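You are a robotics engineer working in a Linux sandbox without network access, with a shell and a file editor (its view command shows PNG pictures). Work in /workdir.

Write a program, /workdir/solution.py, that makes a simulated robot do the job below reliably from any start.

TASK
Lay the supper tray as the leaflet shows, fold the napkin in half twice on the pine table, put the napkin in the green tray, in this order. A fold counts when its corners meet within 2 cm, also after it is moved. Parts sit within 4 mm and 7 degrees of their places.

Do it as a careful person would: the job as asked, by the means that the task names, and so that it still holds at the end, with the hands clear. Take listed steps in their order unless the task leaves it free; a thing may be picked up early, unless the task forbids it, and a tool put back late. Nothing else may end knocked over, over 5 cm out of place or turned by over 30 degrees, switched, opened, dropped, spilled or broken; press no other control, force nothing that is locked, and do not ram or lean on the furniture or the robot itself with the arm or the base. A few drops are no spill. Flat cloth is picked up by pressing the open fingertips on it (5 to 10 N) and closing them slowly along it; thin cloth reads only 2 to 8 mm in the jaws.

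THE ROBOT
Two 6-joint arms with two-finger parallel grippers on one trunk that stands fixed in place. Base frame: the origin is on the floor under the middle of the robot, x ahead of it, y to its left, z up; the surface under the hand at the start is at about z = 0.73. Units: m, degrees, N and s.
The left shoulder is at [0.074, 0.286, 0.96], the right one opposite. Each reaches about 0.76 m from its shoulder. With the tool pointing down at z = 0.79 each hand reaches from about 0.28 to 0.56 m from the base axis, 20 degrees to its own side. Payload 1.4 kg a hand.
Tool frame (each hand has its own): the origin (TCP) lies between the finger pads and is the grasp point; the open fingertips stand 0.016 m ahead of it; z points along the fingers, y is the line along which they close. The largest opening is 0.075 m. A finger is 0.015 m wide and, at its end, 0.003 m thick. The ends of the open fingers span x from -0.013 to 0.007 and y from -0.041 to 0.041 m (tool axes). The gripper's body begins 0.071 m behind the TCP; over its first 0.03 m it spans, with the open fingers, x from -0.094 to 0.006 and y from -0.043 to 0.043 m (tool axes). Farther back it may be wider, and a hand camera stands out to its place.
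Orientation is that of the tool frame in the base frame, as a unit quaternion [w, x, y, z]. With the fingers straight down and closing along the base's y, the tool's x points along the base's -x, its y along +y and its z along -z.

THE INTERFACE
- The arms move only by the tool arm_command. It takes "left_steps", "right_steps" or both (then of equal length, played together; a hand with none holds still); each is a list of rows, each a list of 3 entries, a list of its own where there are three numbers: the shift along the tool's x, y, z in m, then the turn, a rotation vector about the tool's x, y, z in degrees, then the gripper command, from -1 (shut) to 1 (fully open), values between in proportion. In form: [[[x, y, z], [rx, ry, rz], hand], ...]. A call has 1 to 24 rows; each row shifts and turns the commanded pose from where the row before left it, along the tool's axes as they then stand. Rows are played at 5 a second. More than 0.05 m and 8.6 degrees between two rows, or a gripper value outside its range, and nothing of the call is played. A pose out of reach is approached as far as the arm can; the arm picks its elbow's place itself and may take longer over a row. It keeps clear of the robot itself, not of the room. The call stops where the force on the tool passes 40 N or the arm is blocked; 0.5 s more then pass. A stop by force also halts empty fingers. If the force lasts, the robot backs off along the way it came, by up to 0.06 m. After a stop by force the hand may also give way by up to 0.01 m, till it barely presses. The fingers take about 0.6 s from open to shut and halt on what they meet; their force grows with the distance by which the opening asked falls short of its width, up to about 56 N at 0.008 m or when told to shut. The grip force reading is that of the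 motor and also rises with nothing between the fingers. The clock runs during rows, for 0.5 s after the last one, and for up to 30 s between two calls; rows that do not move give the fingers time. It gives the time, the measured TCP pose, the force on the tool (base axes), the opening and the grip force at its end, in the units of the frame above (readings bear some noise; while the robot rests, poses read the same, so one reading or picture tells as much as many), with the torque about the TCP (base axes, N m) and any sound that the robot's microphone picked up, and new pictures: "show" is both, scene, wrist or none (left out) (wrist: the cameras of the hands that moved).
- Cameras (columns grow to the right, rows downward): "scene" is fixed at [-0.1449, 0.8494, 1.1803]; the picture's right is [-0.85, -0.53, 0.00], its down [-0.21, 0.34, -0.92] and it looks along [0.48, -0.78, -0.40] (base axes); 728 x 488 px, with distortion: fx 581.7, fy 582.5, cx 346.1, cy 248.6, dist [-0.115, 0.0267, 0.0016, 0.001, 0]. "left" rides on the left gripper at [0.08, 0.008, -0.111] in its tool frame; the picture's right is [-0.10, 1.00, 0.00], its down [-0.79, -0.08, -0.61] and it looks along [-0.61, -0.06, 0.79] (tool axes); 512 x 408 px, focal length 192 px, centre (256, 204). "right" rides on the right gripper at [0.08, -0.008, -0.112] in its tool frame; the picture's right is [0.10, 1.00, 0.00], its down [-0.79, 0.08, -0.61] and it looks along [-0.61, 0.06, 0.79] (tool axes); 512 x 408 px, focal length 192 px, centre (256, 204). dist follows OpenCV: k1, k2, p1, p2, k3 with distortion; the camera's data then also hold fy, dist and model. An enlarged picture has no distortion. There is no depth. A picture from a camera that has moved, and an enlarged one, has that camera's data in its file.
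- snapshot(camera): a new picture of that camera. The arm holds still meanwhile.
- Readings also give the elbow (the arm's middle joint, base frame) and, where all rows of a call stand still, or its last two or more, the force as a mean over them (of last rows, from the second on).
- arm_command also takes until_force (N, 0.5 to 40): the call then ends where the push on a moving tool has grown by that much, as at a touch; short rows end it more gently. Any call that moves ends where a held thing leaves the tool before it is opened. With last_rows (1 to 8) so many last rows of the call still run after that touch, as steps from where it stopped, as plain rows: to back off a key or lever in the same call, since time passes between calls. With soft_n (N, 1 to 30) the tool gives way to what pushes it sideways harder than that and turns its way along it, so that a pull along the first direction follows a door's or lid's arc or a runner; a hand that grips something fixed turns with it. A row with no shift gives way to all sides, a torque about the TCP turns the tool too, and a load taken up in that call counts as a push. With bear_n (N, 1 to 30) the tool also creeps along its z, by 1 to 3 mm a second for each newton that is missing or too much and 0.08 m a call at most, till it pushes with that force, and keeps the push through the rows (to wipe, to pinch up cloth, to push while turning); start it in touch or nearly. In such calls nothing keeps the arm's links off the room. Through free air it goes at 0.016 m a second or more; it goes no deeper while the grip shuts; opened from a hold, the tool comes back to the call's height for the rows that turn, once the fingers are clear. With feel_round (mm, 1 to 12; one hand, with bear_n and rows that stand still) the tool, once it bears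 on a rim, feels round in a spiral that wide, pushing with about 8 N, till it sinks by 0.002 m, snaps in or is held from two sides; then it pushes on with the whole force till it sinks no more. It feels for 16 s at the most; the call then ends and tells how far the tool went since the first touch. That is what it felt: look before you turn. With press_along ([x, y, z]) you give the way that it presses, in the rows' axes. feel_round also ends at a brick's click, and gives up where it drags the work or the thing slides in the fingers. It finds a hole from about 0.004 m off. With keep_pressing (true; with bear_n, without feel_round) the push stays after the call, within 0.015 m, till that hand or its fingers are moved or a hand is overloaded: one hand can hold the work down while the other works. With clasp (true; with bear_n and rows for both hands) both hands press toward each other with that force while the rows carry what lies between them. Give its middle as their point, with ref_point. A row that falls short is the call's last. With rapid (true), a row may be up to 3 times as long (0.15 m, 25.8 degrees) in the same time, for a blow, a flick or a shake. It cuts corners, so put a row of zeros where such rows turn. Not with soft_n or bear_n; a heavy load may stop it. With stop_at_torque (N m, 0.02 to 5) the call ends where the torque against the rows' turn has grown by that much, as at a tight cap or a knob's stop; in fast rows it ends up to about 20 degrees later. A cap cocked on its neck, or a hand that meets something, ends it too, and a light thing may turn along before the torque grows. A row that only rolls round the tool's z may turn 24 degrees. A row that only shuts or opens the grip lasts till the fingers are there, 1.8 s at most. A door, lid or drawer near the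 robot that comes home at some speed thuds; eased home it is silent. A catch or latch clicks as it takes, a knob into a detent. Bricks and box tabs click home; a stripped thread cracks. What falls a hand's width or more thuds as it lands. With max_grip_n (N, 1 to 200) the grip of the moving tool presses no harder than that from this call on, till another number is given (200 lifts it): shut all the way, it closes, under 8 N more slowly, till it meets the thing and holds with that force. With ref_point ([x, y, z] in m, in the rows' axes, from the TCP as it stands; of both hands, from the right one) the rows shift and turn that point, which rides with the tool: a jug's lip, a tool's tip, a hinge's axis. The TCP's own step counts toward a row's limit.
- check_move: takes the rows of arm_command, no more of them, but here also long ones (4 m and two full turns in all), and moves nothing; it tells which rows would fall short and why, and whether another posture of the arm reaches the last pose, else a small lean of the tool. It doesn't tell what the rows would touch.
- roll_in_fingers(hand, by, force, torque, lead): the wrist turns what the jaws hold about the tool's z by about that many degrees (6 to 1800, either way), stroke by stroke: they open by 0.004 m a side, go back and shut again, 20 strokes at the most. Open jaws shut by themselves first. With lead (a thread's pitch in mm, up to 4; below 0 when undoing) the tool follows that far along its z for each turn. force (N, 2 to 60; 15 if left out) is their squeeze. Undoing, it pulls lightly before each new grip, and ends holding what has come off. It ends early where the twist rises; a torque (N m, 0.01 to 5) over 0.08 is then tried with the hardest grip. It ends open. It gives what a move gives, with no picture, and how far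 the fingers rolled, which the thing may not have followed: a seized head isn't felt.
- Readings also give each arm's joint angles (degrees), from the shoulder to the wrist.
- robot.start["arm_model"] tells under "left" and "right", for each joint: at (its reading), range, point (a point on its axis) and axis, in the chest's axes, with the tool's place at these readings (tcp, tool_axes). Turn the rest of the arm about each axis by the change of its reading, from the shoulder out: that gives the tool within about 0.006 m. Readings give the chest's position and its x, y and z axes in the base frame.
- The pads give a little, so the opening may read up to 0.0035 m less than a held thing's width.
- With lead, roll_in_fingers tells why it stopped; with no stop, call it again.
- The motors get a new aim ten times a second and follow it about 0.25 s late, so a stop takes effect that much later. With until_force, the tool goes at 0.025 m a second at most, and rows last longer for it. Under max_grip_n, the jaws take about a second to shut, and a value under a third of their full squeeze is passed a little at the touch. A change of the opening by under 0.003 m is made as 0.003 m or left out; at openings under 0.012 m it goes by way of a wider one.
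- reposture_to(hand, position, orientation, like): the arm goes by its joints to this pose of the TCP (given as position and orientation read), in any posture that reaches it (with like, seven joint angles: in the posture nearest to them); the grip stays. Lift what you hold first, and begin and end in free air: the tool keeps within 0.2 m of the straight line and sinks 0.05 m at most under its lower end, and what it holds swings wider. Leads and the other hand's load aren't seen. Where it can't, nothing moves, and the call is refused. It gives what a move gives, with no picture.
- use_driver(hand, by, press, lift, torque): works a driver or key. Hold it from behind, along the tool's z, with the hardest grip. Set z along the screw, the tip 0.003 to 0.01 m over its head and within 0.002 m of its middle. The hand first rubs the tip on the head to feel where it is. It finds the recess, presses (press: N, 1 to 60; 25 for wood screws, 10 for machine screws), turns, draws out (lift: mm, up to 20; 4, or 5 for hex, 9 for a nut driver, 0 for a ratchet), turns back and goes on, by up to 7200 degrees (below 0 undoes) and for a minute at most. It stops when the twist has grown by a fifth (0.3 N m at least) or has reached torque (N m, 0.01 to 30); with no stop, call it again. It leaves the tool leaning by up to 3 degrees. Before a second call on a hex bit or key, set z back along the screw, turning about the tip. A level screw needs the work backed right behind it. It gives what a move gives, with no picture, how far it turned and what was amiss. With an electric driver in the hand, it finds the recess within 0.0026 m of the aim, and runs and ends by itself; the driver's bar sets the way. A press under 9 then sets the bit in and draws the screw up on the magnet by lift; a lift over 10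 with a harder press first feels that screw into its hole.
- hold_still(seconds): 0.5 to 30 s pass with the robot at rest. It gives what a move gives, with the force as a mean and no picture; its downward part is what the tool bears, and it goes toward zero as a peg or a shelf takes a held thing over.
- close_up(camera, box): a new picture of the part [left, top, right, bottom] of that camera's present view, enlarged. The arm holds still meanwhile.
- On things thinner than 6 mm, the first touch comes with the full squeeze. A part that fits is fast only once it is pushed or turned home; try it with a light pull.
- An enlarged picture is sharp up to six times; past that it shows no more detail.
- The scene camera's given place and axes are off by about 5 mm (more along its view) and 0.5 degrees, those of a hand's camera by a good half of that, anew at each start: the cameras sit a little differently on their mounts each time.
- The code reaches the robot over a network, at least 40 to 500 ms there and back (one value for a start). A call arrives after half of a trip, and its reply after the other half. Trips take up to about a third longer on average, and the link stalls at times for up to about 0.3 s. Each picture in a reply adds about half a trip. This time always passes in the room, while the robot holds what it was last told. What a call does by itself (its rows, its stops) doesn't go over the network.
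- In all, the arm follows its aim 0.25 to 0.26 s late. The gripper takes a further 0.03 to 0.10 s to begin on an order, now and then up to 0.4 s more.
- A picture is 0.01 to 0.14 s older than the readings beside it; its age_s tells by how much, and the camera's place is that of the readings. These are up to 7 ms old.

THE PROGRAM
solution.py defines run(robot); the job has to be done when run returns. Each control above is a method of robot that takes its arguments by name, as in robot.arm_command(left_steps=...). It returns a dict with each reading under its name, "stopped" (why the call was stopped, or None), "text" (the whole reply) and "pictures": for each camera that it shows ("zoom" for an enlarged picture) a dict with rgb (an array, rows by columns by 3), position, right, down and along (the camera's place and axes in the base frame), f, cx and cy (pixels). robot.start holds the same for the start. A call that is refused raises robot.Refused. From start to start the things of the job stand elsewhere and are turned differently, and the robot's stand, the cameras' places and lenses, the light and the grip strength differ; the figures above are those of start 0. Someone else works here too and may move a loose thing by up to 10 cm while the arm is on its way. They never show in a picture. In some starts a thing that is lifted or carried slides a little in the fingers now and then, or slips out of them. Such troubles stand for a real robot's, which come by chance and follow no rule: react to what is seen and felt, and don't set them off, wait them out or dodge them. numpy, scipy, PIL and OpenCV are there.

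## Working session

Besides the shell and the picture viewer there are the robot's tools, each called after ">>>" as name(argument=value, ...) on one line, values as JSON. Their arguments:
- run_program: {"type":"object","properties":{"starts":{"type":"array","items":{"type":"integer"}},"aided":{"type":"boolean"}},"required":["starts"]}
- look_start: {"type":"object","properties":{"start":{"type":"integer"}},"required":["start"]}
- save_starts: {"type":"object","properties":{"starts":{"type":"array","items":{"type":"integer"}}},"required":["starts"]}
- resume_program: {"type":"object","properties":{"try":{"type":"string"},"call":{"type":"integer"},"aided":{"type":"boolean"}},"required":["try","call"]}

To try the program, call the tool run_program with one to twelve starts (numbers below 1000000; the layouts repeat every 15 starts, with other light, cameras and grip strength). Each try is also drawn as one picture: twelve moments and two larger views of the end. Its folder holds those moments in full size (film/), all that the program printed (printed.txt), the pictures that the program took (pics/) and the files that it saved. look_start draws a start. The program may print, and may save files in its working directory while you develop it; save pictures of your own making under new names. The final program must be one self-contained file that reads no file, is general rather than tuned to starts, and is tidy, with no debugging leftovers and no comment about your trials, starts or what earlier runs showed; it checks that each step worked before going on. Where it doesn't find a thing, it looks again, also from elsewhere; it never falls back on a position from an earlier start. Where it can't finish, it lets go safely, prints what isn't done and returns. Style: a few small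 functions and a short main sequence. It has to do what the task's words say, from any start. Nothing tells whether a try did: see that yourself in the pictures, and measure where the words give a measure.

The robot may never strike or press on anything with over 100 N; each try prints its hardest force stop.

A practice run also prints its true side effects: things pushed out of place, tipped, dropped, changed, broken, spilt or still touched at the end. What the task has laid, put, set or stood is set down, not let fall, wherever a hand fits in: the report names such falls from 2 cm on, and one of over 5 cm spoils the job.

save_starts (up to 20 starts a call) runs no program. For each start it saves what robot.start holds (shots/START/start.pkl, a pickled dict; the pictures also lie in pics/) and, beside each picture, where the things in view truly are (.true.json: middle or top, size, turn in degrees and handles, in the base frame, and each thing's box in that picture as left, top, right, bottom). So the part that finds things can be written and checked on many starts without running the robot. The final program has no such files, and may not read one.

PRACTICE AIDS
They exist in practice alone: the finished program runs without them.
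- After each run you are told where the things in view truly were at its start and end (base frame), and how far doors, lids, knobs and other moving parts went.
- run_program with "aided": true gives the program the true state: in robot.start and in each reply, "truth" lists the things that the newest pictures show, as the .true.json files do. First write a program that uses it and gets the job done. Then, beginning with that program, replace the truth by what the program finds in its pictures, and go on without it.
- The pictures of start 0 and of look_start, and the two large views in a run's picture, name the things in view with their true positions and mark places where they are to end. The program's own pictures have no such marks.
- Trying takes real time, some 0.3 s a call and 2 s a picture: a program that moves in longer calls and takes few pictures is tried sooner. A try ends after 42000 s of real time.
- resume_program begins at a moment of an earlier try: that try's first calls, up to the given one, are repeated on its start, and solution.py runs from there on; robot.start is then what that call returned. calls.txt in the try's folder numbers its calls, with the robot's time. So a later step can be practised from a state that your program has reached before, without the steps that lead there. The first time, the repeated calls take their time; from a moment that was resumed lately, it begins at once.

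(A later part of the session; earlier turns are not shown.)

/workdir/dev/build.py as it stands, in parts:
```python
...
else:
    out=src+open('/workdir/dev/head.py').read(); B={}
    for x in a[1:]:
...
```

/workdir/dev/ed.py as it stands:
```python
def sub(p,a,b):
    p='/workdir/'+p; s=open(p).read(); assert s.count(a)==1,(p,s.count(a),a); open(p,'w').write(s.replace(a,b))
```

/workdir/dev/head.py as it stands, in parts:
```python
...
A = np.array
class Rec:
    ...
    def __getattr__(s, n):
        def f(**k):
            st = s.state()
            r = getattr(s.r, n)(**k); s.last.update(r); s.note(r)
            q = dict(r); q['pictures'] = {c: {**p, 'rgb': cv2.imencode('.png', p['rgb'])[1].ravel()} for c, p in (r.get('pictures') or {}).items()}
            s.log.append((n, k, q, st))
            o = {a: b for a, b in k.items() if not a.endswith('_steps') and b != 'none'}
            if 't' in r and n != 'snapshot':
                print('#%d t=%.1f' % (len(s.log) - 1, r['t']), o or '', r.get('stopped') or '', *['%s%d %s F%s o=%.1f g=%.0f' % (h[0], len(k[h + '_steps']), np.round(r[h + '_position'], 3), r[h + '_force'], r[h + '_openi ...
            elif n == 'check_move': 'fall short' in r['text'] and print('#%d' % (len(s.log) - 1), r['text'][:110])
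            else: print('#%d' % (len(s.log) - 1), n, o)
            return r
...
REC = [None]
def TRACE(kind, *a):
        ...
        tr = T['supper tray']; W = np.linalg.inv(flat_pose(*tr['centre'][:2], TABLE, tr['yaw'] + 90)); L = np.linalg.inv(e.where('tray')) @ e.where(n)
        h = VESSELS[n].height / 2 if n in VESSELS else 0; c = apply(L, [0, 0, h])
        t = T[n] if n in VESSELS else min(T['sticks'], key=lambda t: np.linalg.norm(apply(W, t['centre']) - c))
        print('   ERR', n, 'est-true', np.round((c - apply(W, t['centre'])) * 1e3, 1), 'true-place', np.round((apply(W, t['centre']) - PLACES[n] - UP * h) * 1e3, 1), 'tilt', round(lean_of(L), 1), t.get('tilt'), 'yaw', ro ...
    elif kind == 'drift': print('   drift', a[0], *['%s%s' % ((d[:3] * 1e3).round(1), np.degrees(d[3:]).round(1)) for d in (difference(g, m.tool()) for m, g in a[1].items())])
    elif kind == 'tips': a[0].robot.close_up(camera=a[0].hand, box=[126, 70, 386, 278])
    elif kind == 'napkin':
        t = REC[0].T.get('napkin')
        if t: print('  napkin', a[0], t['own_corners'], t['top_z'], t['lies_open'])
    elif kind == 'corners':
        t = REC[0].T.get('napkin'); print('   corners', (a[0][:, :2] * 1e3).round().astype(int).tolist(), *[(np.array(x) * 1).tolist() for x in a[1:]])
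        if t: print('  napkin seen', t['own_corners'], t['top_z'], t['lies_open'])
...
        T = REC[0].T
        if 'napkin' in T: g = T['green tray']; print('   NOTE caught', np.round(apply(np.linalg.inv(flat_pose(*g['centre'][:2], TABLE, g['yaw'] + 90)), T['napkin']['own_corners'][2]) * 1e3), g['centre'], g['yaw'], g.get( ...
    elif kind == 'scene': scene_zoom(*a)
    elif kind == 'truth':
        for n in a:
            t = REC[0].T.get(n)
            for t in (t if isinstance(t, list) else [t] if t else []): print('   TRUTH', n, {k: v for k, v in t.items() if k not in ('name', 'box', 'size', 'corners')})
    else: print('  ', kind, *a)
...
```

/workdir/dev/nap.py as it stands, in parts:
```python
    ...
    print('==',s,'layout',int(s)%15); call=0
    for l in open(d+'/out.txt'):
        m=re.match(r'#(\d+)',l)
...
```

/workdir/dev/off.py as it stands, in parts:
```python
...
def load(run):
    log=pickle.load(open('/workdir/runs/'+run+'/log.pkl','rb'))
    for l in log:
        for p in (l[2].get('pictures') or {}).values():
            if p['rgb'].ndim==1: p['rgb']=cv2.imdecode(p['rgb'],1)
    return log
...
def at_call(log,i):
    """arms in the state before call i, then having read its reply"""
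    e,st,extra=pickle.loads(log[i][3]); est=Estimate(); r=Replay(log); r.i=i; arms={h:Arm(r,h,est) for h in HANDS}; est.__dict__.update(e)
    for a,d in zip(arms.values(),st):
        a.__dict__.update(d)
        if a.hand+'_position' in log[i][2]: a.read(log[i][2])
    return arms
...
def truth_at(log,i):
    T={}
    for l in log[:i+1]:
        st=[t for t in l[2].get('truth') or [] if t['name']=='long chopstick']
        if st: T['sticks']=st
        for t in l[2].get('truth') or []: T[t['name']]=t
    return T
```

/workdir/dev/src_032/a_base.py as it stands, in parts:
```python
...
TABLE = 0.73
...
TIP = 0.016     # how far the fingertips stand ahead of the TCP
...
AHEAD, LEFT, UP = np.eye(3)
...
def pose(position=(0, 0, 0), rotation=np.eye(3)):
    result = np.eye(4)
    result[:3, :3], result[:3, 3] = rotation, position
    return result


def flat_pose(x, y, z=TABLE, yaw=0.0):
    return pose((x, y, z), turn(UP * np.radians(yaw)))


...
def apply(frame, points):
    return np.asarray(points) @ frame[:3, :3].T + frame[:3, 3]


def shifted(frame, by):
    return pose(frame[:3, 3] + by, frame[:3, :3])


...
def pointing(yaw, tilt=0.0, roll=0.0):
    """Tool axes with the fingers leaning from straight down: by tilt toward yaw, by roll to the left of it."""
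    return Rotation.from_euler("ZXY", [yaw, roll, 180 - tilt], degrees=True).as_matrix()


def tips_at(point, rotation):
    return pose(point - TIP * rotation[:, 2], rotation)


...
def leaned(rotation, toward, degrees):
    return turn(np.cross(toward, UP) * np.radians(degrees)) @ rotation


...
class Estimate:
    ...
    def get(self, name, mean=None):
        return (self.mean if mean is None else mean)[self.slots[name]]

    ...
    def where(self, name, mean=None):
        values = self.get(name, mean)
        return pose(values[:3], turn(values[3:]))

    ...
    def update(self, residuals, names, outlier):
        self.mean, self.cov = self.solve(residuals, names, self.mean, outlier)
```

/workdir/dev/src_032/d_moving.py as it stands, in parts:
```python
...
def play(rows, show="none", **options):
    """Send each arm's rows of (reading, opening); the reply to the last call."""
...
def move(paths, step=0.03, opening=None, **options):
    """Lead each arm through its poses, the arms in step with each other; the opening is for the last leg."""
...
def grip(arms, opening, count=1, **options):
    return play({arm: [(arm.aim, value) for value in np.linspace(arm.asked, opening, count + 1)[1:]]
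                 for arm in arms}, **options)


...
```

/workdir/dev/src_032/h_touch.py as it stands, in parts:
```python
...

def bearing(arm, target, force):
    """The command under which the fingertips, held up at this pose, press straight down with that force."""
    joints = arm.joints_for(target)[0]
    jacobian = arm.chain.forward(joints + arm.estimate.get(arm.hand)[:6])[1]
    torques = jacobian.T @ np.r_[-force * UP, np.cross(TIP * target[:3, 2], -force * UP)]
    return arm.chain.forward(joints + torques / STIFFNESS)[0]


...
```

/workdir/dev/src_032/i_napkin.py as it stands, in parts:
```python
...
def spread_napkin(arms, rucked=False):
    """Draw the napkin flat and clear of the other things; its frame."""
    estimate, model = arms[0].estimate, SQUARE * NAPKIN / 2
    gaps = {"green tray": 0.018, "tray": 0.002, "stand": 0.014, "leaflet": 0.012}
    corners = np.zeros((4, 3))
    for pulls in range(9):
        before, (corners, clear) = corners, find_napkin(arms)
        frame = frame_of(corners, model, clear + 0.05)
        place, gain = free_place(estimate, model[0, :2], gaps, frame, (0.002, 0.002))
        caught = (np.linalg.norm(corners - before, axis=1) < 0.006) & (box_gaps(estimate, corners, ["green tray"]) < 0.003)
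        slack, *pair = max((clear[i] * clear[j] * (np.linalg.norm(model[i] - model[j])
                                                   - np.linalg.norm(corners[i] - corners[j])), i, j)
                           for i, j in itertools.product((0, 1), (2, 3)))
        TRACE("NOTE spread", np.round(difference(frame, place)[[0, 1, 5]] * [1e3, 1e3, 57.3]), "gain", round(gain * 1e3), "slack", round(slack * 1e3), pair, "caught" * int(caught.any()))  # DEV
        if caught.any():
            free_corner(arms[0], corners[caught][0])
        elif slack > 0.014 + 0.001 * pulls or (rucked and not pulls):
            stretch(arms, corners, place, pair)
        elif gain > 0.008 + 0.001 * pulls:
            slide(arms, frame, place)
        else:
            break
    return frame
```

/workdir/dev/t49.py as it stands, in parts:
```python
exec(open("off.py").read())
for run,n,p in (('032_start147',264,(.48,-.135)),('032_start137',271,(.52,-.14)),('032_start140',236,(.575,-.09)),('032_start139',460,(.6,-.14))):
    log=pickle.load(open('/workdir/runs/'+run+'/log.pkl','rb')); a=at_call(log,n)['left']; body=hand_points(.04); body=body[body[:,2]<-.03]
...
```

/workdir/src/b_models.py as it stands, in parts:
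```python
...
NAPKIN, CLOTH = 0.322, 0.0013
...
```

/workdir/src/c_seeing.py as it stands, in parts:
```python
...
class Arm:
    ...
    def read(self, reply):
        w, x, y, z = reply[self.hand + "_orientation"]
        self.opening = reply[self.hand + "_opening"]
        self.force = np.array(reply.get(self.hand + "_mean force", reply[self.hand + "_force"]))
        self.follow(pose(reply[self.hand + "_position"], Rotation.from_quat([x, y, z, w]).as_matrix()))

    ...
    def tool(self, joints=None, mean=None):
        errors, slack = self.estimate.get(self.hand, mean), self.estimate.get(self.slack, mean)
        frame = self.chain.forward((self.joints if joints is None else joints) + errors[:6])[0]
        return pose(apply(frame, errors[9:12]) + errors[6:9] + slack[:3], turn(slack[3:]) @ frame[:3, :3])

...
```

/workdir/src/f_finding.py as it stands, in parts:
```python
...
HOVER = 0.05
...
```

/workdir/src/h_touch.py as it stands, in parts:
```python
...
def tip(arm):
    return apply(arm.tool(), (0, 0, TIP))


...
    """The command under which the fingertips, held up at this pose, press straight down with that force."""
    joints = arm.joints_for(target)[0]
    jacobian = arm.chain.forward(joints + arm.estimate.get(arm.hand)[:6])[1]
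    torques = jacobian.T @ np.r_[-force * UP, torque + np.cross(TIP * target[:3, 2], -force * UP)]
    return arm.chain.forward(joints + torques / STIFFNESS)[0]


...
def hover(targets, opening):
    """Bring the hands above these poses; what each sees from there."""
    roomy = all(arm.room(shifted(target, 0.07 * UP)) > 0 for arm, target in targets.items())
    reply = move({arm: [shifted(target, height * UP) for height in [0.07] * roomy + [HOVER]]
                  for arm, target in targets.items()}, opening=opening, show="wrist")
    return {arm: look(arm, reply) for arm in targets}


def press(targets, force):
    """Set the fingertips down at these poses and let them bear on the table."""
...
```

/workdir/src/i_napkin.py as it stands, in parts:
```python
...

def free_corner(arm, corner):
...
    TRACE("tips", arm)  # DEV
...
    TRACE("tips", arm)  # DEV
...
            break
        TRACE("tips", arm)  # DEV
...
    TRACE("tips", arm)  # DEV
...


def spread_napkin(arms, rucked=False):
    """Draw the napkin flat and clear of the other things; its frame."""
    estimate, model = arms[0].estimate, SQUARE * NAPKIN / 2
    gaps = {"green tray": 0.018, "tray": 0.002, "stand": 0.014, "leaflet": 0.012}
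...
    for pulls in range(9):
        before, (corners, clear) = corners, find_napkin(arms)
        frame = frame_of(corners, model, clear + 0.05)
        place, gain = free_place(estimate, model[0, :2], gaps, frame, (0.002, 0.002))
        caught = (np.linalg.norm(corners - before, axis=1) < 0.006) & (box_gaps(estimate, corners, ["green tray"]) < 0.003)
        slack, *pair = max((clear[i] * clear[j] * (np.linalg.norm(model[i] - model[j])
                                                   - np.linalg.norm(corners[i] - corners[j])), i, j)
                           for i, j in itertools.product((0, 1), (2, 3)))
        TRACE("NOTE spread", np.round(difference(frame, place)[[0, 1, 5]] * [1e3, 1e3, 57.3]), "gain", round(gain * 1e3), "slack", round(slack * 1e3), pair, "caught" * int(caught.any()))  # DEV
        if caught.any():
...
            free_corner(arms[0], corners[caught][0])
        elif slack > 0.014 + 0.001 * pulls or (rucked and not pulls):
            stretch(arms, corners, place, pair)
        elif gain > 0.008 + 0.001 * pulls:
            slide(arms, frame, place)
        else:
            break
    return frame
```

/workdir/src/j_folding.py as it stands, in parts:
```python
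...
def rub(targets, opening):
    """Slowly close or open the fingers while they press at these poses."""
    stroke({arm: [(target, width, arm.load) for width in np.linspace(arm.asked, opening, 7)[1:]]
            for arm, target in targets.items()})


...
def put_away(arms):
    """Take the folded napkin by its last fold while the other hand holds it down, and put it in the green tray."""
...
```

```bash
cd /workdir && cat > dev/p1.py <<'EOF'
import re
from ed import sub
s=open('/workdir/src/i_napkin.py').read()
a=s.index('def free_corner'); b=s.index('def spread_napkin')
s=s[:a]+'''def free_corner(arm, corner):
    """Free a corner that is caught in the green tray's wall: pinch it, and lever the fingers against the rim."""
    foot, wide, force = pose(corner, arm.estimate.where("green tray")[:3, :3]), 0.05, 10
    pinch = {arm: foot @ tips_at(np.array([0.012, -0.04, CLOTH]), pointing(0, 10))}
    hover(pinch, wide)
    press(pinch, force)
    TRACE("tips", arm)  # DEV
    rub(pinch, 0.022)
    rub(pinch, 0.0)
    TRACE("tips", arm)  # DEV
    for torque in (0.5, 0.5, 0.5, 0.8, 0.8, 1.1, 1.4, 1.7, 2, 2):
        lean = -np.degrees(np.arcsin(arm.tool()[:3, 2] @ foot[:3, 1]))
        TRACE("NOTE lever", torque, round(lean, 1), arm.opening, np.round(apply(np.linalg.inv(foot), tip(arm)) * 1e3))  # DEV
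        target = foot @ tips_at(np.array([0.012, -0.025, CLOTH]), leaned(pointing(0, 10), -LEFT, lean))
        if lean > 40 or play({arm: [(bearing(arm, target, force, -torque * foot[:3, 0]), 0.0)] * 2}, rapid=True)["stopped"]:
            break
        TRACE("tips", arm)  # DEV
        TRACE("caught")  # DEV
    arm.load = 0.0
    move({arm: [shifted(arm.tool(), 0.005 * UP)]})
    grip([arm], 0.016)
    move({arm: [shifted(pinch[arm], (0, -0.01, HOVER))]})
    TRACE("tips", arm)  # DEV
    TRACE("caught")  # DEV


'''+s[b:]
open('/workdir/src/i_napkin.py','w').write(s)
sub('src/h_touch.py','def bearing(arm, target, force):','def bearing(arm, target, force, torque=0.0):')
sub('src/h_touch.py','np.r_[-force * UP, np.cross(TIP','np.r_[-force * UP, torque + np.cross(TIP')
sub('dev/head.py',"    elif kind == 'scene':","""    elif kind == 'caught':
        T = REC[0].T
        if 'napkin' in T: g = T['green tray']; print('   NOTE caught', np.round(apply(np.linalg.inv(flat_pose(*g['centre'][:2], TABLE, g['yaw'] + 90)), T['napkin']['own_corners'][2]) * 1e3), g['centre'], g['yaw'], g.get('tilt'))
    elif kind == 'scene':""")
sub('src/i_napkin.py','''    corners = np.zeros((4, 3))
''','''    corners, levered = np.zeros((4, 3)), 0
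''')
sub('src/i_napkin.py','''        if caught.any():
            free_corner(arms[0], corners[caught][0])
''','''        if caught.any():
            levered += 1
            if levered > 2:
                raise RuntimeError("stuck")
            free_corner(arms[0], corners[caught][0])
''')
EOF
cat dev/ed.py; cd dev && python3 p1.py && cd .. && python3 dev/build.py && cd dev && cat > t61.py <<'EOF'
# dry run of put_away from logged states with a fake robot that follows commands
exec(open("off.py").read())
VERB[0]=False
import re
class Fake:
    class Refused(Exception): pass
    def __init__(s,arms,start): s.arms=arms; s.start=start; s.n=0
    def check_move(s,**k): return {'text':'ok'}
    def arm_command(s,**k):
        r={'stopped':None,'pictures':{}}
        for a in s.arms:
            for row_ in k.get(a.hand+'_steps',[]):
                m=3 if k.get('rapid') else 1
                assert np.linalg.norm(row_[0])<.05*m and np.linalg.norm(row_[1])<8.6*m,row_
            q=Rotation.from_matrix(a.aim[:3,:3]).as_quat()
            r.update({a.hand+'_position':a.aim[:3,3],a.hand+'_orientation':np.r_[q[3],q[:3]],a.hand+'_opening':max(a.asked,.002),a.hand+'_force':[0,0,0]})
        return r
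def TRACE(k,*a):
    if k.startswith(('NOTE','reach','station')): print('  ',k,*a)
look=lambda arm,reply=None:None
from_above=lambda *a:None
overview=lambda arms:None
cloth_points=lambda m,f:np.c_[np.zeros(50),np.linspace(-.1,0,50)]
for run in ('136','140','142','147','139'):
    log=load('032_start'+run); txt=open('/workdir/runs/032_start'+run+'/out.txt').read()
    key='caught' if run=='139' else 'napkin FOLD2'
    if key not in txt: continue
    c=int(re.findall(r'^#(\d+)',txt[:txt.index(key)],re.M)[-1])
    arms=list(at_call(log,c).values()); f=Fake(arms,log[0][2])
    for a in arms: a.robot=f; a.aim=a.reading
    T=A(truth_at(log,c)['napkin']['own_corners']); print(run)
    t=time.time()
    if run=='139': free_corner(arms[0],np.r_[T[2,:2],TABLE])
    else:
        find_folded=lambda *a:flat_pose(T[0,0]-.08,T[0,1]+.08)
        put_away(arms)
    print(time.time()-t)
EOF
python3 t61.py 2>&1 | tail -70
```

```text
def sub(p,a,b):
    p='/workdir/'+p; s=open(p).read(); assert s.count(a)==1,(p,s.count(a),a); open(p,'w').write(s.replace(a,b))
1805 lines
136
   reaching right 0 1
   reaching left 0 1
   NOTE edge 0
   station 0 0 0
   station 0 0 0
   station 0 0 0
   station 0 0 0
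   station 0 0 0
   station 0 0 0
   station 0 0 0
   NOTE inside 1.0 50
0.28832292556762695
140
   reaching right 0 1
   reaching left 4 1
   NOTE edge 0
   station 0 0 0
   station 0 0 0
   station 0 0 0
   station 0 0 0
   station 0 0 0
   station 0 0 0
   station 0 0 0
   NOTE inside 1.0 50
0.35400938987731934
142
   reaching right 0 1
   reaching left 3 1
   NOTE edge 0
   station 0 0 0
   station 0 0 0
   station 0 0 0
   station 0 0 0
   station 0 0 0
   station 0 0 0
   station 0 0 0
   NOTE inside 1.0 50
0.32668566703796387
147
   reaching right 0 1
   reaching left 3 1
   NOTE edge 0
   station 0 0 0
   station 0 0 0
   station 0 0 0
   station 0 0 0
   station 0 0 0
   station 0 0 0
   station 0 0 0
   NOTE inside 1.0 50
0.33956170082092285
139
   NOTE lever 0.5 -2.6 0.002 [ -6. -27. -22.]
   NOTE lever 0.5 -1.6 0.002 [ -2. -25. -20.]
   NOTE lever 0.5 -0.7 0.002 [ -3. -25. -20.]
   NOTE lever 0.8 -0.1 0.002 [ -3. -24. -20.]
   NOTE lever 0.8 2.2 0.002 [ -1. -30. -18.]
   NOTE lever 1.1 4.1 0.002 [ -2. -28. -18.]
   NOTE lever 1.4 7.3 0.002 [ -1. -33. -16.]
   NOTE lever 1.7 11.7 0.002 [ -1. -37. -13.]
   NOTE lever 2 16.9 0.002 [ -1. -40. -10.]
   NOTE lever 2 22.8 0.002 [ -2. -41.  -7.]
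0.12665891647338867
```

```bash
cd /workdir/dev && python3 - <<'EOF'
from ed import sub
sub('src/i_napkin.py','(0.5, 0.5, 0.5, 0.8, 0.8, 1.1, 1.4, 1.7, 2, 2)','(0.5, 0.5, 0.7, 0.7, 0.7, 1, 1.3, 1.6, 1.9, 2.2)')
sub('src/i_napkin.py','-LEFT, lean))','-LEFT, lean + 3))')
EOF
cd .. && python3 dev/build.py
```

```text
1805 lines
```

>>> run_program(starts=[150,151,152,153,154,156,158,160,161,162,163,164], aided=true)

```text
start 150: the program ran to its end; ended at 315 s after 270 calls; force stops 0; side effects: none; picture: runs/034_start150/film.png
truly, at the start (base frame, m): rice bowl middle [0.555, -0.229, 0.757], turned 175.0 degrees; relish dish middle [0.62, -0.396, 0.743], turned 120.0 degrees; tea cup middle [0.498, -0.352, 0.759], turned 41.0 degrees; long chopstick middle [0.271, 0.068, 0.747], turned 75.0 degrees; long chopstick middle [0.308, 0.058, 0.747], turned 75.0 degrees; napkin middle [0.53, 0.02, 0.73], its own corners [[0.693, -0.151, 0.731], [0.698, 0.172, 0.731], [0.376, 0.184, 0.731], [0.37, -0.138, 0.731]], 100% lying open; pine table top [0.598, -0.01, 0.73], turned 90.0 degrees; basket top [0.486, 0.309, 0.735], turned -77.0 degrees; chopstick stand middle [0.29, 0.063, 0.736], turned -105.0 degrees; supper tray middle [0.333, -0.285, 0.742], turned -90.0 degrees; green tray middle [0.486, 0.309, 0.745], turned -77.0 degrees
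truly, at the end (base frame, m): rice bowl middle [0.356, -0.206, 0.762], turned 179.0 degrees; relish dish middle [0.364, -0.304, 0.748], turned -165.0 degrees; tea cup middle [0.362, -0.379, 0.764], turned 26.0 degrees; long chopstick middle [0.28, -0.286, 0.753], turned 90.0 degrees; long chopstick middle [0.27, -0.286, 0.753], turned 90.0 degrees; napkin middle [0.477, 0.321, 0.74], its own corners [[0.583, 0.272, 0.736], [0.566, 0.258, 0.737], [0.562, 0.285, 0.74], [0.566, 0.254, 0.736]], 27% lying open; pine table top [0.598, -0.01, 0.73], turned 90.0 degrees; basket top [0.486, 0.309, 0.735], turned -77.0 degrees; chopstick stand middle [0.29, 0.063, 0.736], turned -105.0 degrees; supper tray middle [0.333, -0.285, 0.742], turned -90.0 degrees; green tray middle [0.486, 0.309, 0.745], turned -77.0 degrees

start 151: the program ran to its end; ended at 334 s after 272 calls; force stops 0; side effects: none; picture: runs/034_start151/film.png
truly, at the start (base frame, m): rice bowl middle [0.477, -0.196, 0.757], turned 130.0 degrees; relish dish middle [0.606, -0.365, 0.743], turned -120.0 degrees; tea cup middle [0.466, -0.363, 0.759], turned 29.0 degrees; long chopstick middle [0.221, 0.05, 0.747], turned 74.0 degrees; long chopstick middle [0.257, 0.04, 0.747], turned 74.0 degrees; napkin middle [0.42, 0.042, 0.734], its own corners [[0.575, -0.134, 0.731], [0.593, 0.187, 0.731], [0.283, 0.211, 0.759], [0.253, -0.107, 0.731]], 100% lying open; pine table top [0.548, -0.01, 0.73], turned 90.0 degrees; basket top [0.294, 0.297, 0.735], turned -102.0 degrees; chopstick stand middle [0.239, 0.045, 0.736], turned -106.0 degrees; supper tray middle [0.283, -0.285, 0.742], turned -90.0 degrees; green tray middle [0.294, 0.297, 0.745], turned -102.0 degrees
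truly, at the end (base frame, m): rice bowl middle [0.306, -0.207, 0.762], turned 130.0 degrees; relish dish middle [0.314, -0.303, 0.748], turned -165.0 degrees; tea cup middle [0.314, -0.379, 0.764], turned 29.0 degrees; long chopstick middle [0.223, -0.285, 0.753], turned 90.0 degrees; long chopstick middle [0.232, -0.286, 0.753], turned 90.0 degrees; napkin middle [0.293, 0.308, 0.738], its own corners [[0.361, 0.22, 0.737], [0.364, 0.222, 0.737], [0.357, 0.227, 0.738], [0.356, 0.223, 0.736]], 26% lying open; pine table top [0.548, -0.01, 0.73], turned 90.0 degrees; basket top [0.294, 0.297, 0.735], turned -102.0 degrees; chopstick stand middle [0.239, 0.045, 0.736], turned -106.0 degrees; green tray middle [0.294, 0.297, 0.745], turned -102.0 degrees; supper tray middle [0.283, -0.285, 0.742], turned -90.0 degrees

start 152: the program ran to its end; ended at 1471 s after 704 calls; force stops 0; side effects: none; picture: runs/034_start152/film.png
truly, at the start (base frame, m): rice bowl middle [0.527, -0.211, 0.757], turned 98.0 degrees; relish dish middle [0.48, -0.416, 0.743], turned 88.0 degrees; tea cup middle [0.563, -0.382, 0.759], turned 96.0 degrees; long chopstick middle [0.27, -0.046, 0.747], turned 100.0 degrees; long chopstick middle [0.308, -0.04, 0.747], turned 100.0 degrees; napkin middle [0.457, 0.002, 0.736], its own corners [[0.628, -0.159, 0.731], [0.611, 0.164, 0.732], [0.297, 0.149, 0.75], [0.314, -0.163, 0.755]], 98% lying open; pine table top [0.598, -0.06, 0.73], turned 90.0 degrees; basket top [0.368, 0.228, 0.735], turned -87.0 degrees; supper tray middle [0.333, -0.335, 0.742], turned -90.0 degrees; chopstick stand middle [0.289, -0.043, 0.736], turned -80.0 degrees; green tray middle [0.368, 0.228, 0.745], turned -87.0 degrees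; supper tray leaflet middle [0.777, -0.142, 0.863], turned -74.0 degrees
truly, at the end (base frame, m): rice bowl middle [0.355, -0.257, 0.762], turned 98.0 degrees; relish dish middle [0.365, -0.354, 0.748], turned 88.0 degrees; tea cup middle [0.364, -0.43, 0.764], turned 96.0 degrees; long chopstick middle [0.27, -0.336, 0.753], turned 90.0 degrees; long chopstick middle [0.281, -0.338, 0.753], turned 90.0 degrees; napkin middle [0.469, -0.056, 0.732], its own corners [[0.642, -0.197, 0.731], [0.616, 0.108, 0.733], [0.316, 0.096, 0.731], [0.346, -0.197, 0.73]], 90% lying open; pine table top [0.598, -0.06, 0.73], turned 90.0 degrees; basket top [0.368, 0.228, 0.735], turned -87.0 degrees; green tray middle [0.368, 0.228, 0.745], turned -87.0 degrees; chopstick stand middle [0.289, -0.043, 0.736], turned -80.0 degrees; supper tray middle [0.333, -0.335, 0.742], turned -90.0 degrees; supper tray leaflet middle [0.777, -0.142, 0.863], turned -74.0 degrees

start 153: the program ran to its end; ended at 390 s after 268 calls; force stops 0; side effects: none; picture: runs/034_start153/film.png
truly, at the start (base frame, m): rice bowl middle [0.502, -0.192, 0.757], turned 67.0 degrees; relish dish middle [0.44, -0.312, 0.743], turned 60.0 degrees; tea cup middle [0.56, -0.415, 0.759], turned -74.0 degrees; long chopstick middle [0.233, 0.084, 0.747], turned 101.0 degrees; long chopstick middle [0.271, 0.092, 0.747], turned 101.0 degrees; napkin middle [0.417, 0.042, 0.732], its own corners [[0.544, -0.157, 0.731], [0.61, 0.159, 0.731], [0.3, 0.223, 0.751], [0.233, -0.076, 0.731]], 100% lying open; pine table top [0.548, -0.01, 0.73], turned 90.0 degrees; basket top [0.363, 0.327, 0.735], turned -92.0 degrees; chopstick stand middle [0.252, 0.088, 0.736], turned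 -79.0 degrees; supper tray middle [0.283, -0.285, 0.742], turned -90.0 degrees; green tray middle [0.363, 0.327, 0.745], turned -92.0 degrees
truly, at the end (base frame, m): rice bowl middle [0.305, -0.208, 0.762], turned 69.0 degrees; relish dish middle [0.313, -0.303, 0.748], turned 60.0 degrees; tea cup middle [0.311, -0.378, 0.764], turned -73.0 degrees; long chopstick middle [0.221, -0.283, 0.753], turned 90.0 degrees; long chopstick middle [0.23, -0.283, 0.753], turned 90.0 degrees; napkin middle [0.357, 0.336, 0.739], its own corners [[0.433, 0.252, 0.737], [0.435, 0.255, 0.737], [0.438, 0.276, 0.738], [0.422, 0.254, 0.736]], 27% lying open; pine table top [0.548, -0.01, 0.73], turned 90.0 degrees; basket top [0.363, 0.327, 0.735], turned -92.0 degrees; chopstick stand middle [0.252, 0.088, 0.736], turned -79.0 degrees; supper tray middle [0.283, -0.285, 0.742], turned -90.0 degrees; green tray middle [0.363, 0.327, 0.745], turned -92.0 degrees

start 154: the program ran to its end; ended at 463 s after 345 calls; force stops 0; side effects: none; picture: runs/034_start154/film.png
truly, at the start (base frame, m): rice bowl middle [0.593, -0.245, 0.757], turned -170.0 degrees; relish dish middle [0.555, -0.375, 0.743], turned 107.0 degrees; tea cup middle [0.656, -0.368, 0.759], turned 129.0 degrees; long chopstick middle [0.318, -0.061, 0.747], turned 112.0 degrees; long chopstick middle [0.354, -0.047, 0.747], turned 112.0 degrees; napkin middle [0.572, -0.002, 0.731], its own corners [[0.726, -0.18, 0.731], [0.748, 0.142, 0.731], [0.426, 0.169, 0.735], [0.405, -0.153, 0.731]], 100% lying open; pine table top [0.648, -0.06, 0.73], turned 90.0 degrees; basket top [0.424, 0.273, 0.735], turned -80.0 degrees; chopstick stand middle [0.336, -0.054, 0.736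], turned -68.0 degrees; supper tray middle [0.383, -0.335, 0.742], turned -90.0 degrees; green tray middle [0.424, 0.273, 0.745], turned -80.0 degrees
truly, at the end (base frame, m): rice bowl middle [0.405, -0.258, 0.762], turned -167.0 degrees; relish dish middle [0.413, -0.353, 0.748], turned 107.0 degrees; tea cup middle [0.412, -0.429, 0.764], turned 129.0 degrees; long chopstick middle [0.322, -0.334, 0.753], turned 90.0 degrees; long chopstick middle [0.331, -0.335, 0.753], turned 89.0 degrees; napkin middle [0.574, -0.172, 0.736], its own corners [[0.653, -0.262, 0.731], [0.573, -0.199, 0.732], [0.69, -0.116, 0.731], [0.649, -0.247, 0.731]], 34% lying open; pine table top [0.648, -0.06, 0.73], turned 90.0 degrees; basket top [0.423, 0.249, 0.735], turned -80.0 degrees; chopstick stand middle [0.336, -0.054, 0.736], turned -68.0 degrees; supper tray middle [0.383, -0.335, 0.742], turned -90.0 degrees; green tray middle [0.423, 0.249, 0.745], turned -80.0 degrees

start 156: the program ran to its end; ended at 375 s after 263 calls; force stops 0; side effects: none; picture: runs/034_start156/film.png
truly, at the start (base frame, m): rice bowl middle [0.517, -0.218, 0.757], turned -164.0 degrees; relish dish middle [0.717, -0.376, 0.743], turned 162.0 degrees; tea cup middle [0.495, -0.363, 0.759], turned 15.0 degrees; long chopstick middle [0.286, -0.032, 0.747], turned 96.0 degrees; long chopstick middle [0.324, -0.028, 0.747], turned 96.0 degrees; napkin middle [0.481, -0.026, 0.74], its own corners [[0.608, -0.142, 0.731], [0.602, 0.091, 0.731], [0.378, 0.108, 0.731], [0.386, -0.133, 0.731]], 55% lying open; pine table top [0.598, -0.06, 0.73], turned 90.0 degrees; basket top [0.439, 0.25, 0.735], turned -102.0 degrees; chopstick stand middle [0.305,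 -0.03, 0.736], turned -84.0 degrees; supper tray middle [0.333, -0.335, 0.742], turned -90.0 degrees; green tray middle [0.439, 0.25, 0.745], turned -102.0 degrees
truly, at the end (base frame, m): rice bowl middle [0.356, -0.256, 0.762], turned -162.0 degrees; relish dish middle [0.363, -0.354, 0.748], turned -153.0 degrees; tea cup middle [0.362, -0.427, 0.764], turned 15.0 degrees; long chopstick middle [0.272, -0.335, 0.753], turned 90.0 degrees; long chopstick middle [0.283, -0.335, 0.753], turned 90.0 degrees; napkin middle [0.56, -0.045, 0.732], its own corners [[0.718, -0.199, 0.731], [0.693, 0.122, 0.731], [0.409, 0.102, 0.731], [0.441, -0.217, 0.731]], 91% lying open; pine table top [0.598, -0.06, 0.73], turned 90.0 degrees; basket top [0.439, 0.25, 0.735], turned -102.0 degrees; green tray middle [0.439, 0.25, 0.745], turned -102.0 degrees; chopstick stand middle [0.305, -0.03, 0.736], turned -84.0 degrees; supper tray middle [0.333, -0.335, 0.742], turned -90.0 degrees; supper tray leaflet middle [0.876, -0.114, 0.863], turned -89.0 degrees

start 158: the program ran to its end; ended at 365 s after 281 calls; force stops 0; side effects: none; picture: runs/034_start158/film.png
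truly, at the start (base frame, m): rice bowl middle [0.533, -0.195, 0.757], turned -135.0 degrees; relish dish middle [0.445, -0.322, 0.743], turned 145.0 degrees; tea cup middle [0.55, -0.338, 0.759], turned -26.0 degrees; long chopstick middle [0.235, 0.055, 0.747], turned 88.0 degrees; long chopstick middle [0.273, 0.053, 0.747], turned 88.0 degrees; napkin middle [0.487, 0.024, 0.731], its own corners [[0.653, -0.145, 0.731], [0.654, 0.178, 0.731], [0.331, 0.186, 0.731], [0.33, -0.137, 0.731]], 100% lying open; pine table top [0.548, -0.01, 0.73], turned 90.0 degrees; basket top [0.354, 0.319, 0.735], turned -100.0 degrees; chopstick stand middle [0.254, 0.054, 0.736], turned -92.0 degrees; supper tray middle [0.283, -0.285, 0.742], turned -90.0 degrees; green tray middle [0.354, 0.319, 0.745], turned -100.0 degrees; supper tray leaflet middle [0.761, -0.09, 0.863], turned -81.0 degrees
truly, at the end (base frame, m): rice bowl middle [0.307, -0.207, 0.762], turned -134.0 degrees; relish dish middle [0.313, -0.302, 0.748], turned 116.0 degrees; tea cup middle [0.312, -0.381, 0.764], turned -25.0 degrees; long chopstick middle [0.221, -0.286, 0.753], turned 90.0 degrees; long chopstick middle [0.232, -0.286, 0.753], turned 90.0 degrees; napkin middle [0.346, 0.306, 0.742], its own corners [[0.411, 0.206, 0.769], [0.419, 0.251, 0.736], [0.434, 0.285, 0.736], [0.407, 0.207, 0.763]], 29% lying open; pine table top [0.548, -0.01, 0.73], turned 90.0 degrees; basket top [0.354, 0.319, 0.735], turned -100.0 degrees; chopstick stand middle [0.254, 0.054, 0.736], turned -92.0 degrees; green tray middle [0.354, 0.319, 0.745], turned -100.0 degrees; supper tray middle [0.283, -0.285, 0.742], turned -90.0 degrees

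start 160: the program ran to its end; ended at 383 s after 258 calls; force stops 0; side effects: none; picture: runs/034_start160/film.png
truly, at the start (base frame, m): rice bowl middle [0.601, -0.277, 0.757], turned 127.0 degrees; relish dish middle [0.547, -0.458, 0.743], turned 118.0 degrees; tea cup middle [0.65, -0.457, 0.759], turned 7.0 degrees; long chopstick middle [0.338, -0.084, 0.747], turned 94.0 degrees; long chopstick middle [0.376, -0.081, 0.747], turned 94.0 degrees; napkin middle [0.521, -0.045, 0.735], its own corners [[0.669, -0.227, 0.731], [0.698, 0.095, 0.731], [0.385, 0.123, 0.751], [0.356, -0.188, 0.741]], 100% lying open; pine table top [0.648, -0.11, 0.73], turned 90.0 degrees; basket top [0.413, 0.197, 0.735], turned -92.0 degrees; chopstick stand middle [0.357, -0.082, 0.736], turned -86.0 degrees; supper tray middle [0.383, -0.385, 0.742], turned -90.0 degrees; green tray middle [0.413, 0.197, 0.745], turned -92.0 degrees
truly, at the end (base frame, m): rice bowl middle [0.406, -0.307, 0.762], turned 128.0 degrees; relish dish middle [0.415, -0.403, 0.748], turned 104.0 degrees; tea cup middle [0.414, -0.48, 0.764], turned -8.0 degrees; long chopstick middle [0.321, -0.386, 0.753], turned 89.0 degrees; long chopstick middle [0.332, -0.385, 0.753], turned 90.0 degrees; napkin middle [0.572, -0.088, 0.731], its own corners [[0.743, -0.249, 0.731], [0.728, 0.071, 0.732], [0.409, 0.066, 0.731], [0.423, -0.247, 0.731]], 100% lying open; pine table top [0.648, -0.11, 0.73], turned 90.0 degrees; basket top [0.413, 0.197, 0.735], turned -92.0 degrees; chopstick stand middle [0.357, -0.082, 0.736], turned -86.0 degrees; supper tray middle [0.383, -0.385, 0.742], turned -90.0 degrees; green tray middle [0.413, 0.197, 0.745], turned -92.0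 degrees

start 161: the program ran to its end; ended at 391 s after 275 calls; force stops 0; side effects: none; picture: runs/034_start161/film.png
truly, at the start (base frame, m): rice bowl middle [0.57, -0.18, 0.757], turned -69.0 degrees; relish dish middle [0.514, -0.416, 0.743], turned 4.0 degrees; tea cup middle [0.516, -0.33, 0.759], turned -162.0 degrees; long chopstick middle [0.223, 0.01, 0.747], turned 101.0 degrees; long chopstick middle [0.26, 0.017, 0.747], turned 101.0 degrees; napkin middle [0.452, 0.048, 0.73], its own corners [[0.608, -0.129, 0.731], [0.627, 0.193, 0.731], [0.305, 0.218, 0.731], [0.286, -0.104, 0.731]], 100% lying open; pine table top [0.548, -0.01, 0.73], turned 90.0 degrees; basket top [0.296, 0.334, 0.735], turned -92.0 degrees; chopstick stand middle [0.242, 0.013, 0.736], turned -79.0 degrees; supper tray middle [0.283, -0.285, 0.742], turned -90.0 degrees; green tray middle [0.296, 0.334, 0.745], turned -92.0 degrees
truly, at the end (base frame, m): rice bowl middle [0.306, -0.205, 0.762], turned -66.0 degrees; relish dish middle [0.313, -0.302, 0.748], turned -56.0 degrees; tea cup middle [0.312, -0.379, 0.764], turned -162.0 degrees; long chopstick middle [0.221, -0.286, 0.753], turned 90.0 degrees; long chopstick middle [0.231, -0.284, 0.753], turned 90.0 degrees; napkin middle [0.298, 0.334, 0.739], its own corners [[0.385, 0.26, 0.737], [0.385, 0.26, 0.738], [0.386, 0.287, 0.739], [0.374, 0.268, 0.736]], 27% lying open; pine table top [0.548, -0.01, 0.73], turned 90.0 degrees; basket top [0.296, 0.334, 0.735], turned -92.0 degrees; chopstick stand middle [0.242, 0.013, 0.736], turned -79.0 degrees; green tray middle [0.296, 0.334, 0.745], turned -92.0 degrees; supper tray middle [0.283, -0.285, 0.742], turned -90.0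 degrees

start 162: the program ran to its end; ended at 438 s after 289 calls; force stops 0; side effects: none; picture: runs/034_start162/film.png
truly, at the start (base frame, m): rice bowl middle [0.494, -0.279, 0.757], turned 98.0 degrees; relish dish middle [0.625, -0.34, 0.743], turned -23.0 degrees; tea cup middle [0.429, -0.463, 0.759], turned -127.0 degrees; long chopstick middle [0.204, -0.093, 0.747], turned 101.0 degrees; long chopstick middle [0.241, -0.086, 0.747], turned 101.0 degrees; napkin middle [0.46, -0.045, 0.733], its own corners [[0.608, -0.227, 0.731], [0.638, 0.094, 0.731], [0.33, 0.125, 0.761], [0.288, -0.188, 0.731]], 100% lying open; pine table top [0.548, -0.11, 0.73], turned 90.0 degrees; basket top [0.413, 0.203, 0.735], turned -70.0 degrees; chopstick stand middle [0.222, -0.09, 0.736], turned -79.0 degrees; supper tray middle [0.283, -0.385, 0.742], turned -90.0 degrees; green tray middle [0.413, 0.203, 0.745], turned -70.0 degrees
truly, at the end (base frame, m): rice bowl middle [0.306, -0.306, 0.762], turned 99.0 degrees; relish dish middle [0.314, -0.402, 0.748], turned -99.0 degrees; tea cup middle [0.312, -0.477, 0.764], turned -127.0 degrees; long chopstick middle [0.22, -0.387, 0.753], turned 90.0 degrees; long chopstick middle [0.231, -0.387, 0.753], turned 90.0 degrees; napkin middle [0.528, -0.105, 0.731], its own corners [[0.691, -0.27, 0.731], [0.691, 0.052, 0.732], [0.371, 0.053, 0.731], [0.375, -0.27, 0.731]], 100% lying open; pine table top [0.548, -0.11, 0.73], turned 90.0 degrees; basket top [0.413, 0.203, 0.735], turned -70.0 degrees; chopstick stand middle [0.222, -0.09, 0.736], turned -79.0 degrees; supper tray middle [0.283, -0.385, 0.742], turned -90.0 degrees; green tray middle [0.413, 0.203, 0.745], turned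 -70.0 degrees

start 163: the program ran to its end; ended at 427 s after 324 calls; force stops 0; side effects: none; picture: runs/034_start163/film.png
truly, at the start (base frame, m): rice bowl middle [0.527, -0.175, 0.757], turned 95.0 degrees; relish dish middle [0.569, -0.304, 0.743], turned 71.0 degrees; tea cup middle [0.519, -0.417, 0.759], turned -30.0 degrees; long chopstick middle [0.225, 0.083, 0.747], turned 114.0 degrees; long chopstick middle [0.26, 0.098, 0.747], turned 114.0 degrees; napkin middle [0.453, 0.034, 0.731], its own corners [[0.646, -0.102, 0.731], [0.589, 0.216, 0.731], [0.271, 0.164, 0.731], [0.328, -0.147, 0.741]], 100% lying open; pine table top [0.548, -0.01, 0.73], turned 90.0 degrees; basket top [0.353, 0.321, 0.735], turned -91.0 degrees; chopstick stand middle [0.242, 0.091, 0.736], turned -66.0 degrees; supper tray middle [0.283, -0.285, 0.742], turned -90.0 degrees; green tray middle [0.353, 0.321, 0.745], turned -91.0 degrees
truly, at the end (base frame, m): rice bowl middle [0.305, -0.206, 0.762], turned 96.0 degrees; relish dish middle [0.311, -0.302, 0.748], turned 87.0 degrees; tea cup middle [0.311, -0.379, 0.764], turned -30.0 degrees; long chopstick middle [0.22, -0.285, 0.753], turned 90.0 degrees; long chopstick middle [0.23, -0.286, 0.753], turned 91.0 degrees; napkin middle [0.35, 0.324, 0.739], its own corners [[0.435, 0.248, 0.736], [0.435, 0.248, 0.737], [0.439, 0.273, 0.738], [0.427, 0.259, 0.736]], 28% lying open; pine table top [0.548, -0.01, 0.73], turned 90.0 degrees; basket top [0.353, 0.321, 0.735], turned -91.0 degrees; chopstick stand middle [0.242, 0.091, 0.736], turned -66.0 degrees; supper tray middle [0.283, -0.285, 0.742], turned -90.0 degrees; green tray middle [0.353, 0.321, 0.745], turned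 -91.0 degrees

start 164: the program ran to its end; ended at 416 s after 290 calls; force stops 0; side effects: none; picture: runs/034_start164/film.png
truly, at the start (base frame, m): rice bowl middle [0.632, -0.486, 0.757], turned 58.0 degrees; relish dish middle [0.623, -0.267, 0.743], turned 57.0 degrees; tea cup middle [0.487, -0.494, 0.759], turned -146.0 degrees; long chopstick middle [0.266, -0.039, 0.747], turned 115.0 degrees; long chopstick middle [0.301, -0.023, 0.747], turned 115.0 degrees; napkin middle [0.518, -0.054, 0.731], its own corners [[0.684, -0.222, 0.731], [0.684, 0.1, 0.731], [0.365, 0.099, 0.753], [0.362, -0.216, 0.731]], 100% lying open; pine table top [0.598, -0.11, 0.73], turned 90.0 degrees; basket top [0.373, 0.207, 0.735], turned -82.0 degrees; chopstick stand middle [0.284, -0.031, 0.736], turned -65.0 degrees; supper tray middle [0.333, -0.385, 0.742], turned -90.0 degrees; green tray middle [0.373, 0.207, 0.745], turned -82.0 degrees
truly, at the end (base frame, m): rice bowl middle [0.356, -0.306, 0.762], turned 56.0 degrees; relish dish middle [0.362, -0.405, 0.748], turned -18.0 degrees; tea cup middle [0.362, -0.481, 0.764], turned -161.0 degrees; long chopstick middle [0.272, -0.387, 0.752], turned 90.0 degrees; long chopstick middle [0.28, -0.387, 0.753], turned 90.0 degrees; napkin middle [0.365, 0.217, 0.74], its own corners [[0.454, 0.146, 0.737], [0.446, 0.146, 0.738], [0.449, 0.166, 0.739], [0.446, 0.145, 0.736]], 26% lying open; pine table top [0.598, -0.11, 0.73], turned 90.0 degrees; basket top [0.373, 0.207, 0.735], turned -82.0 degrees; chopstick stand middle [0.284, -0.031, 0.736], turned -65.0 degrees; supper tray middle [0.333, -0.385, 0.742], turned -90.0 degrees; green tray middle [0.373, 0.207, 0.745],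 turned -82.0 degrees
```

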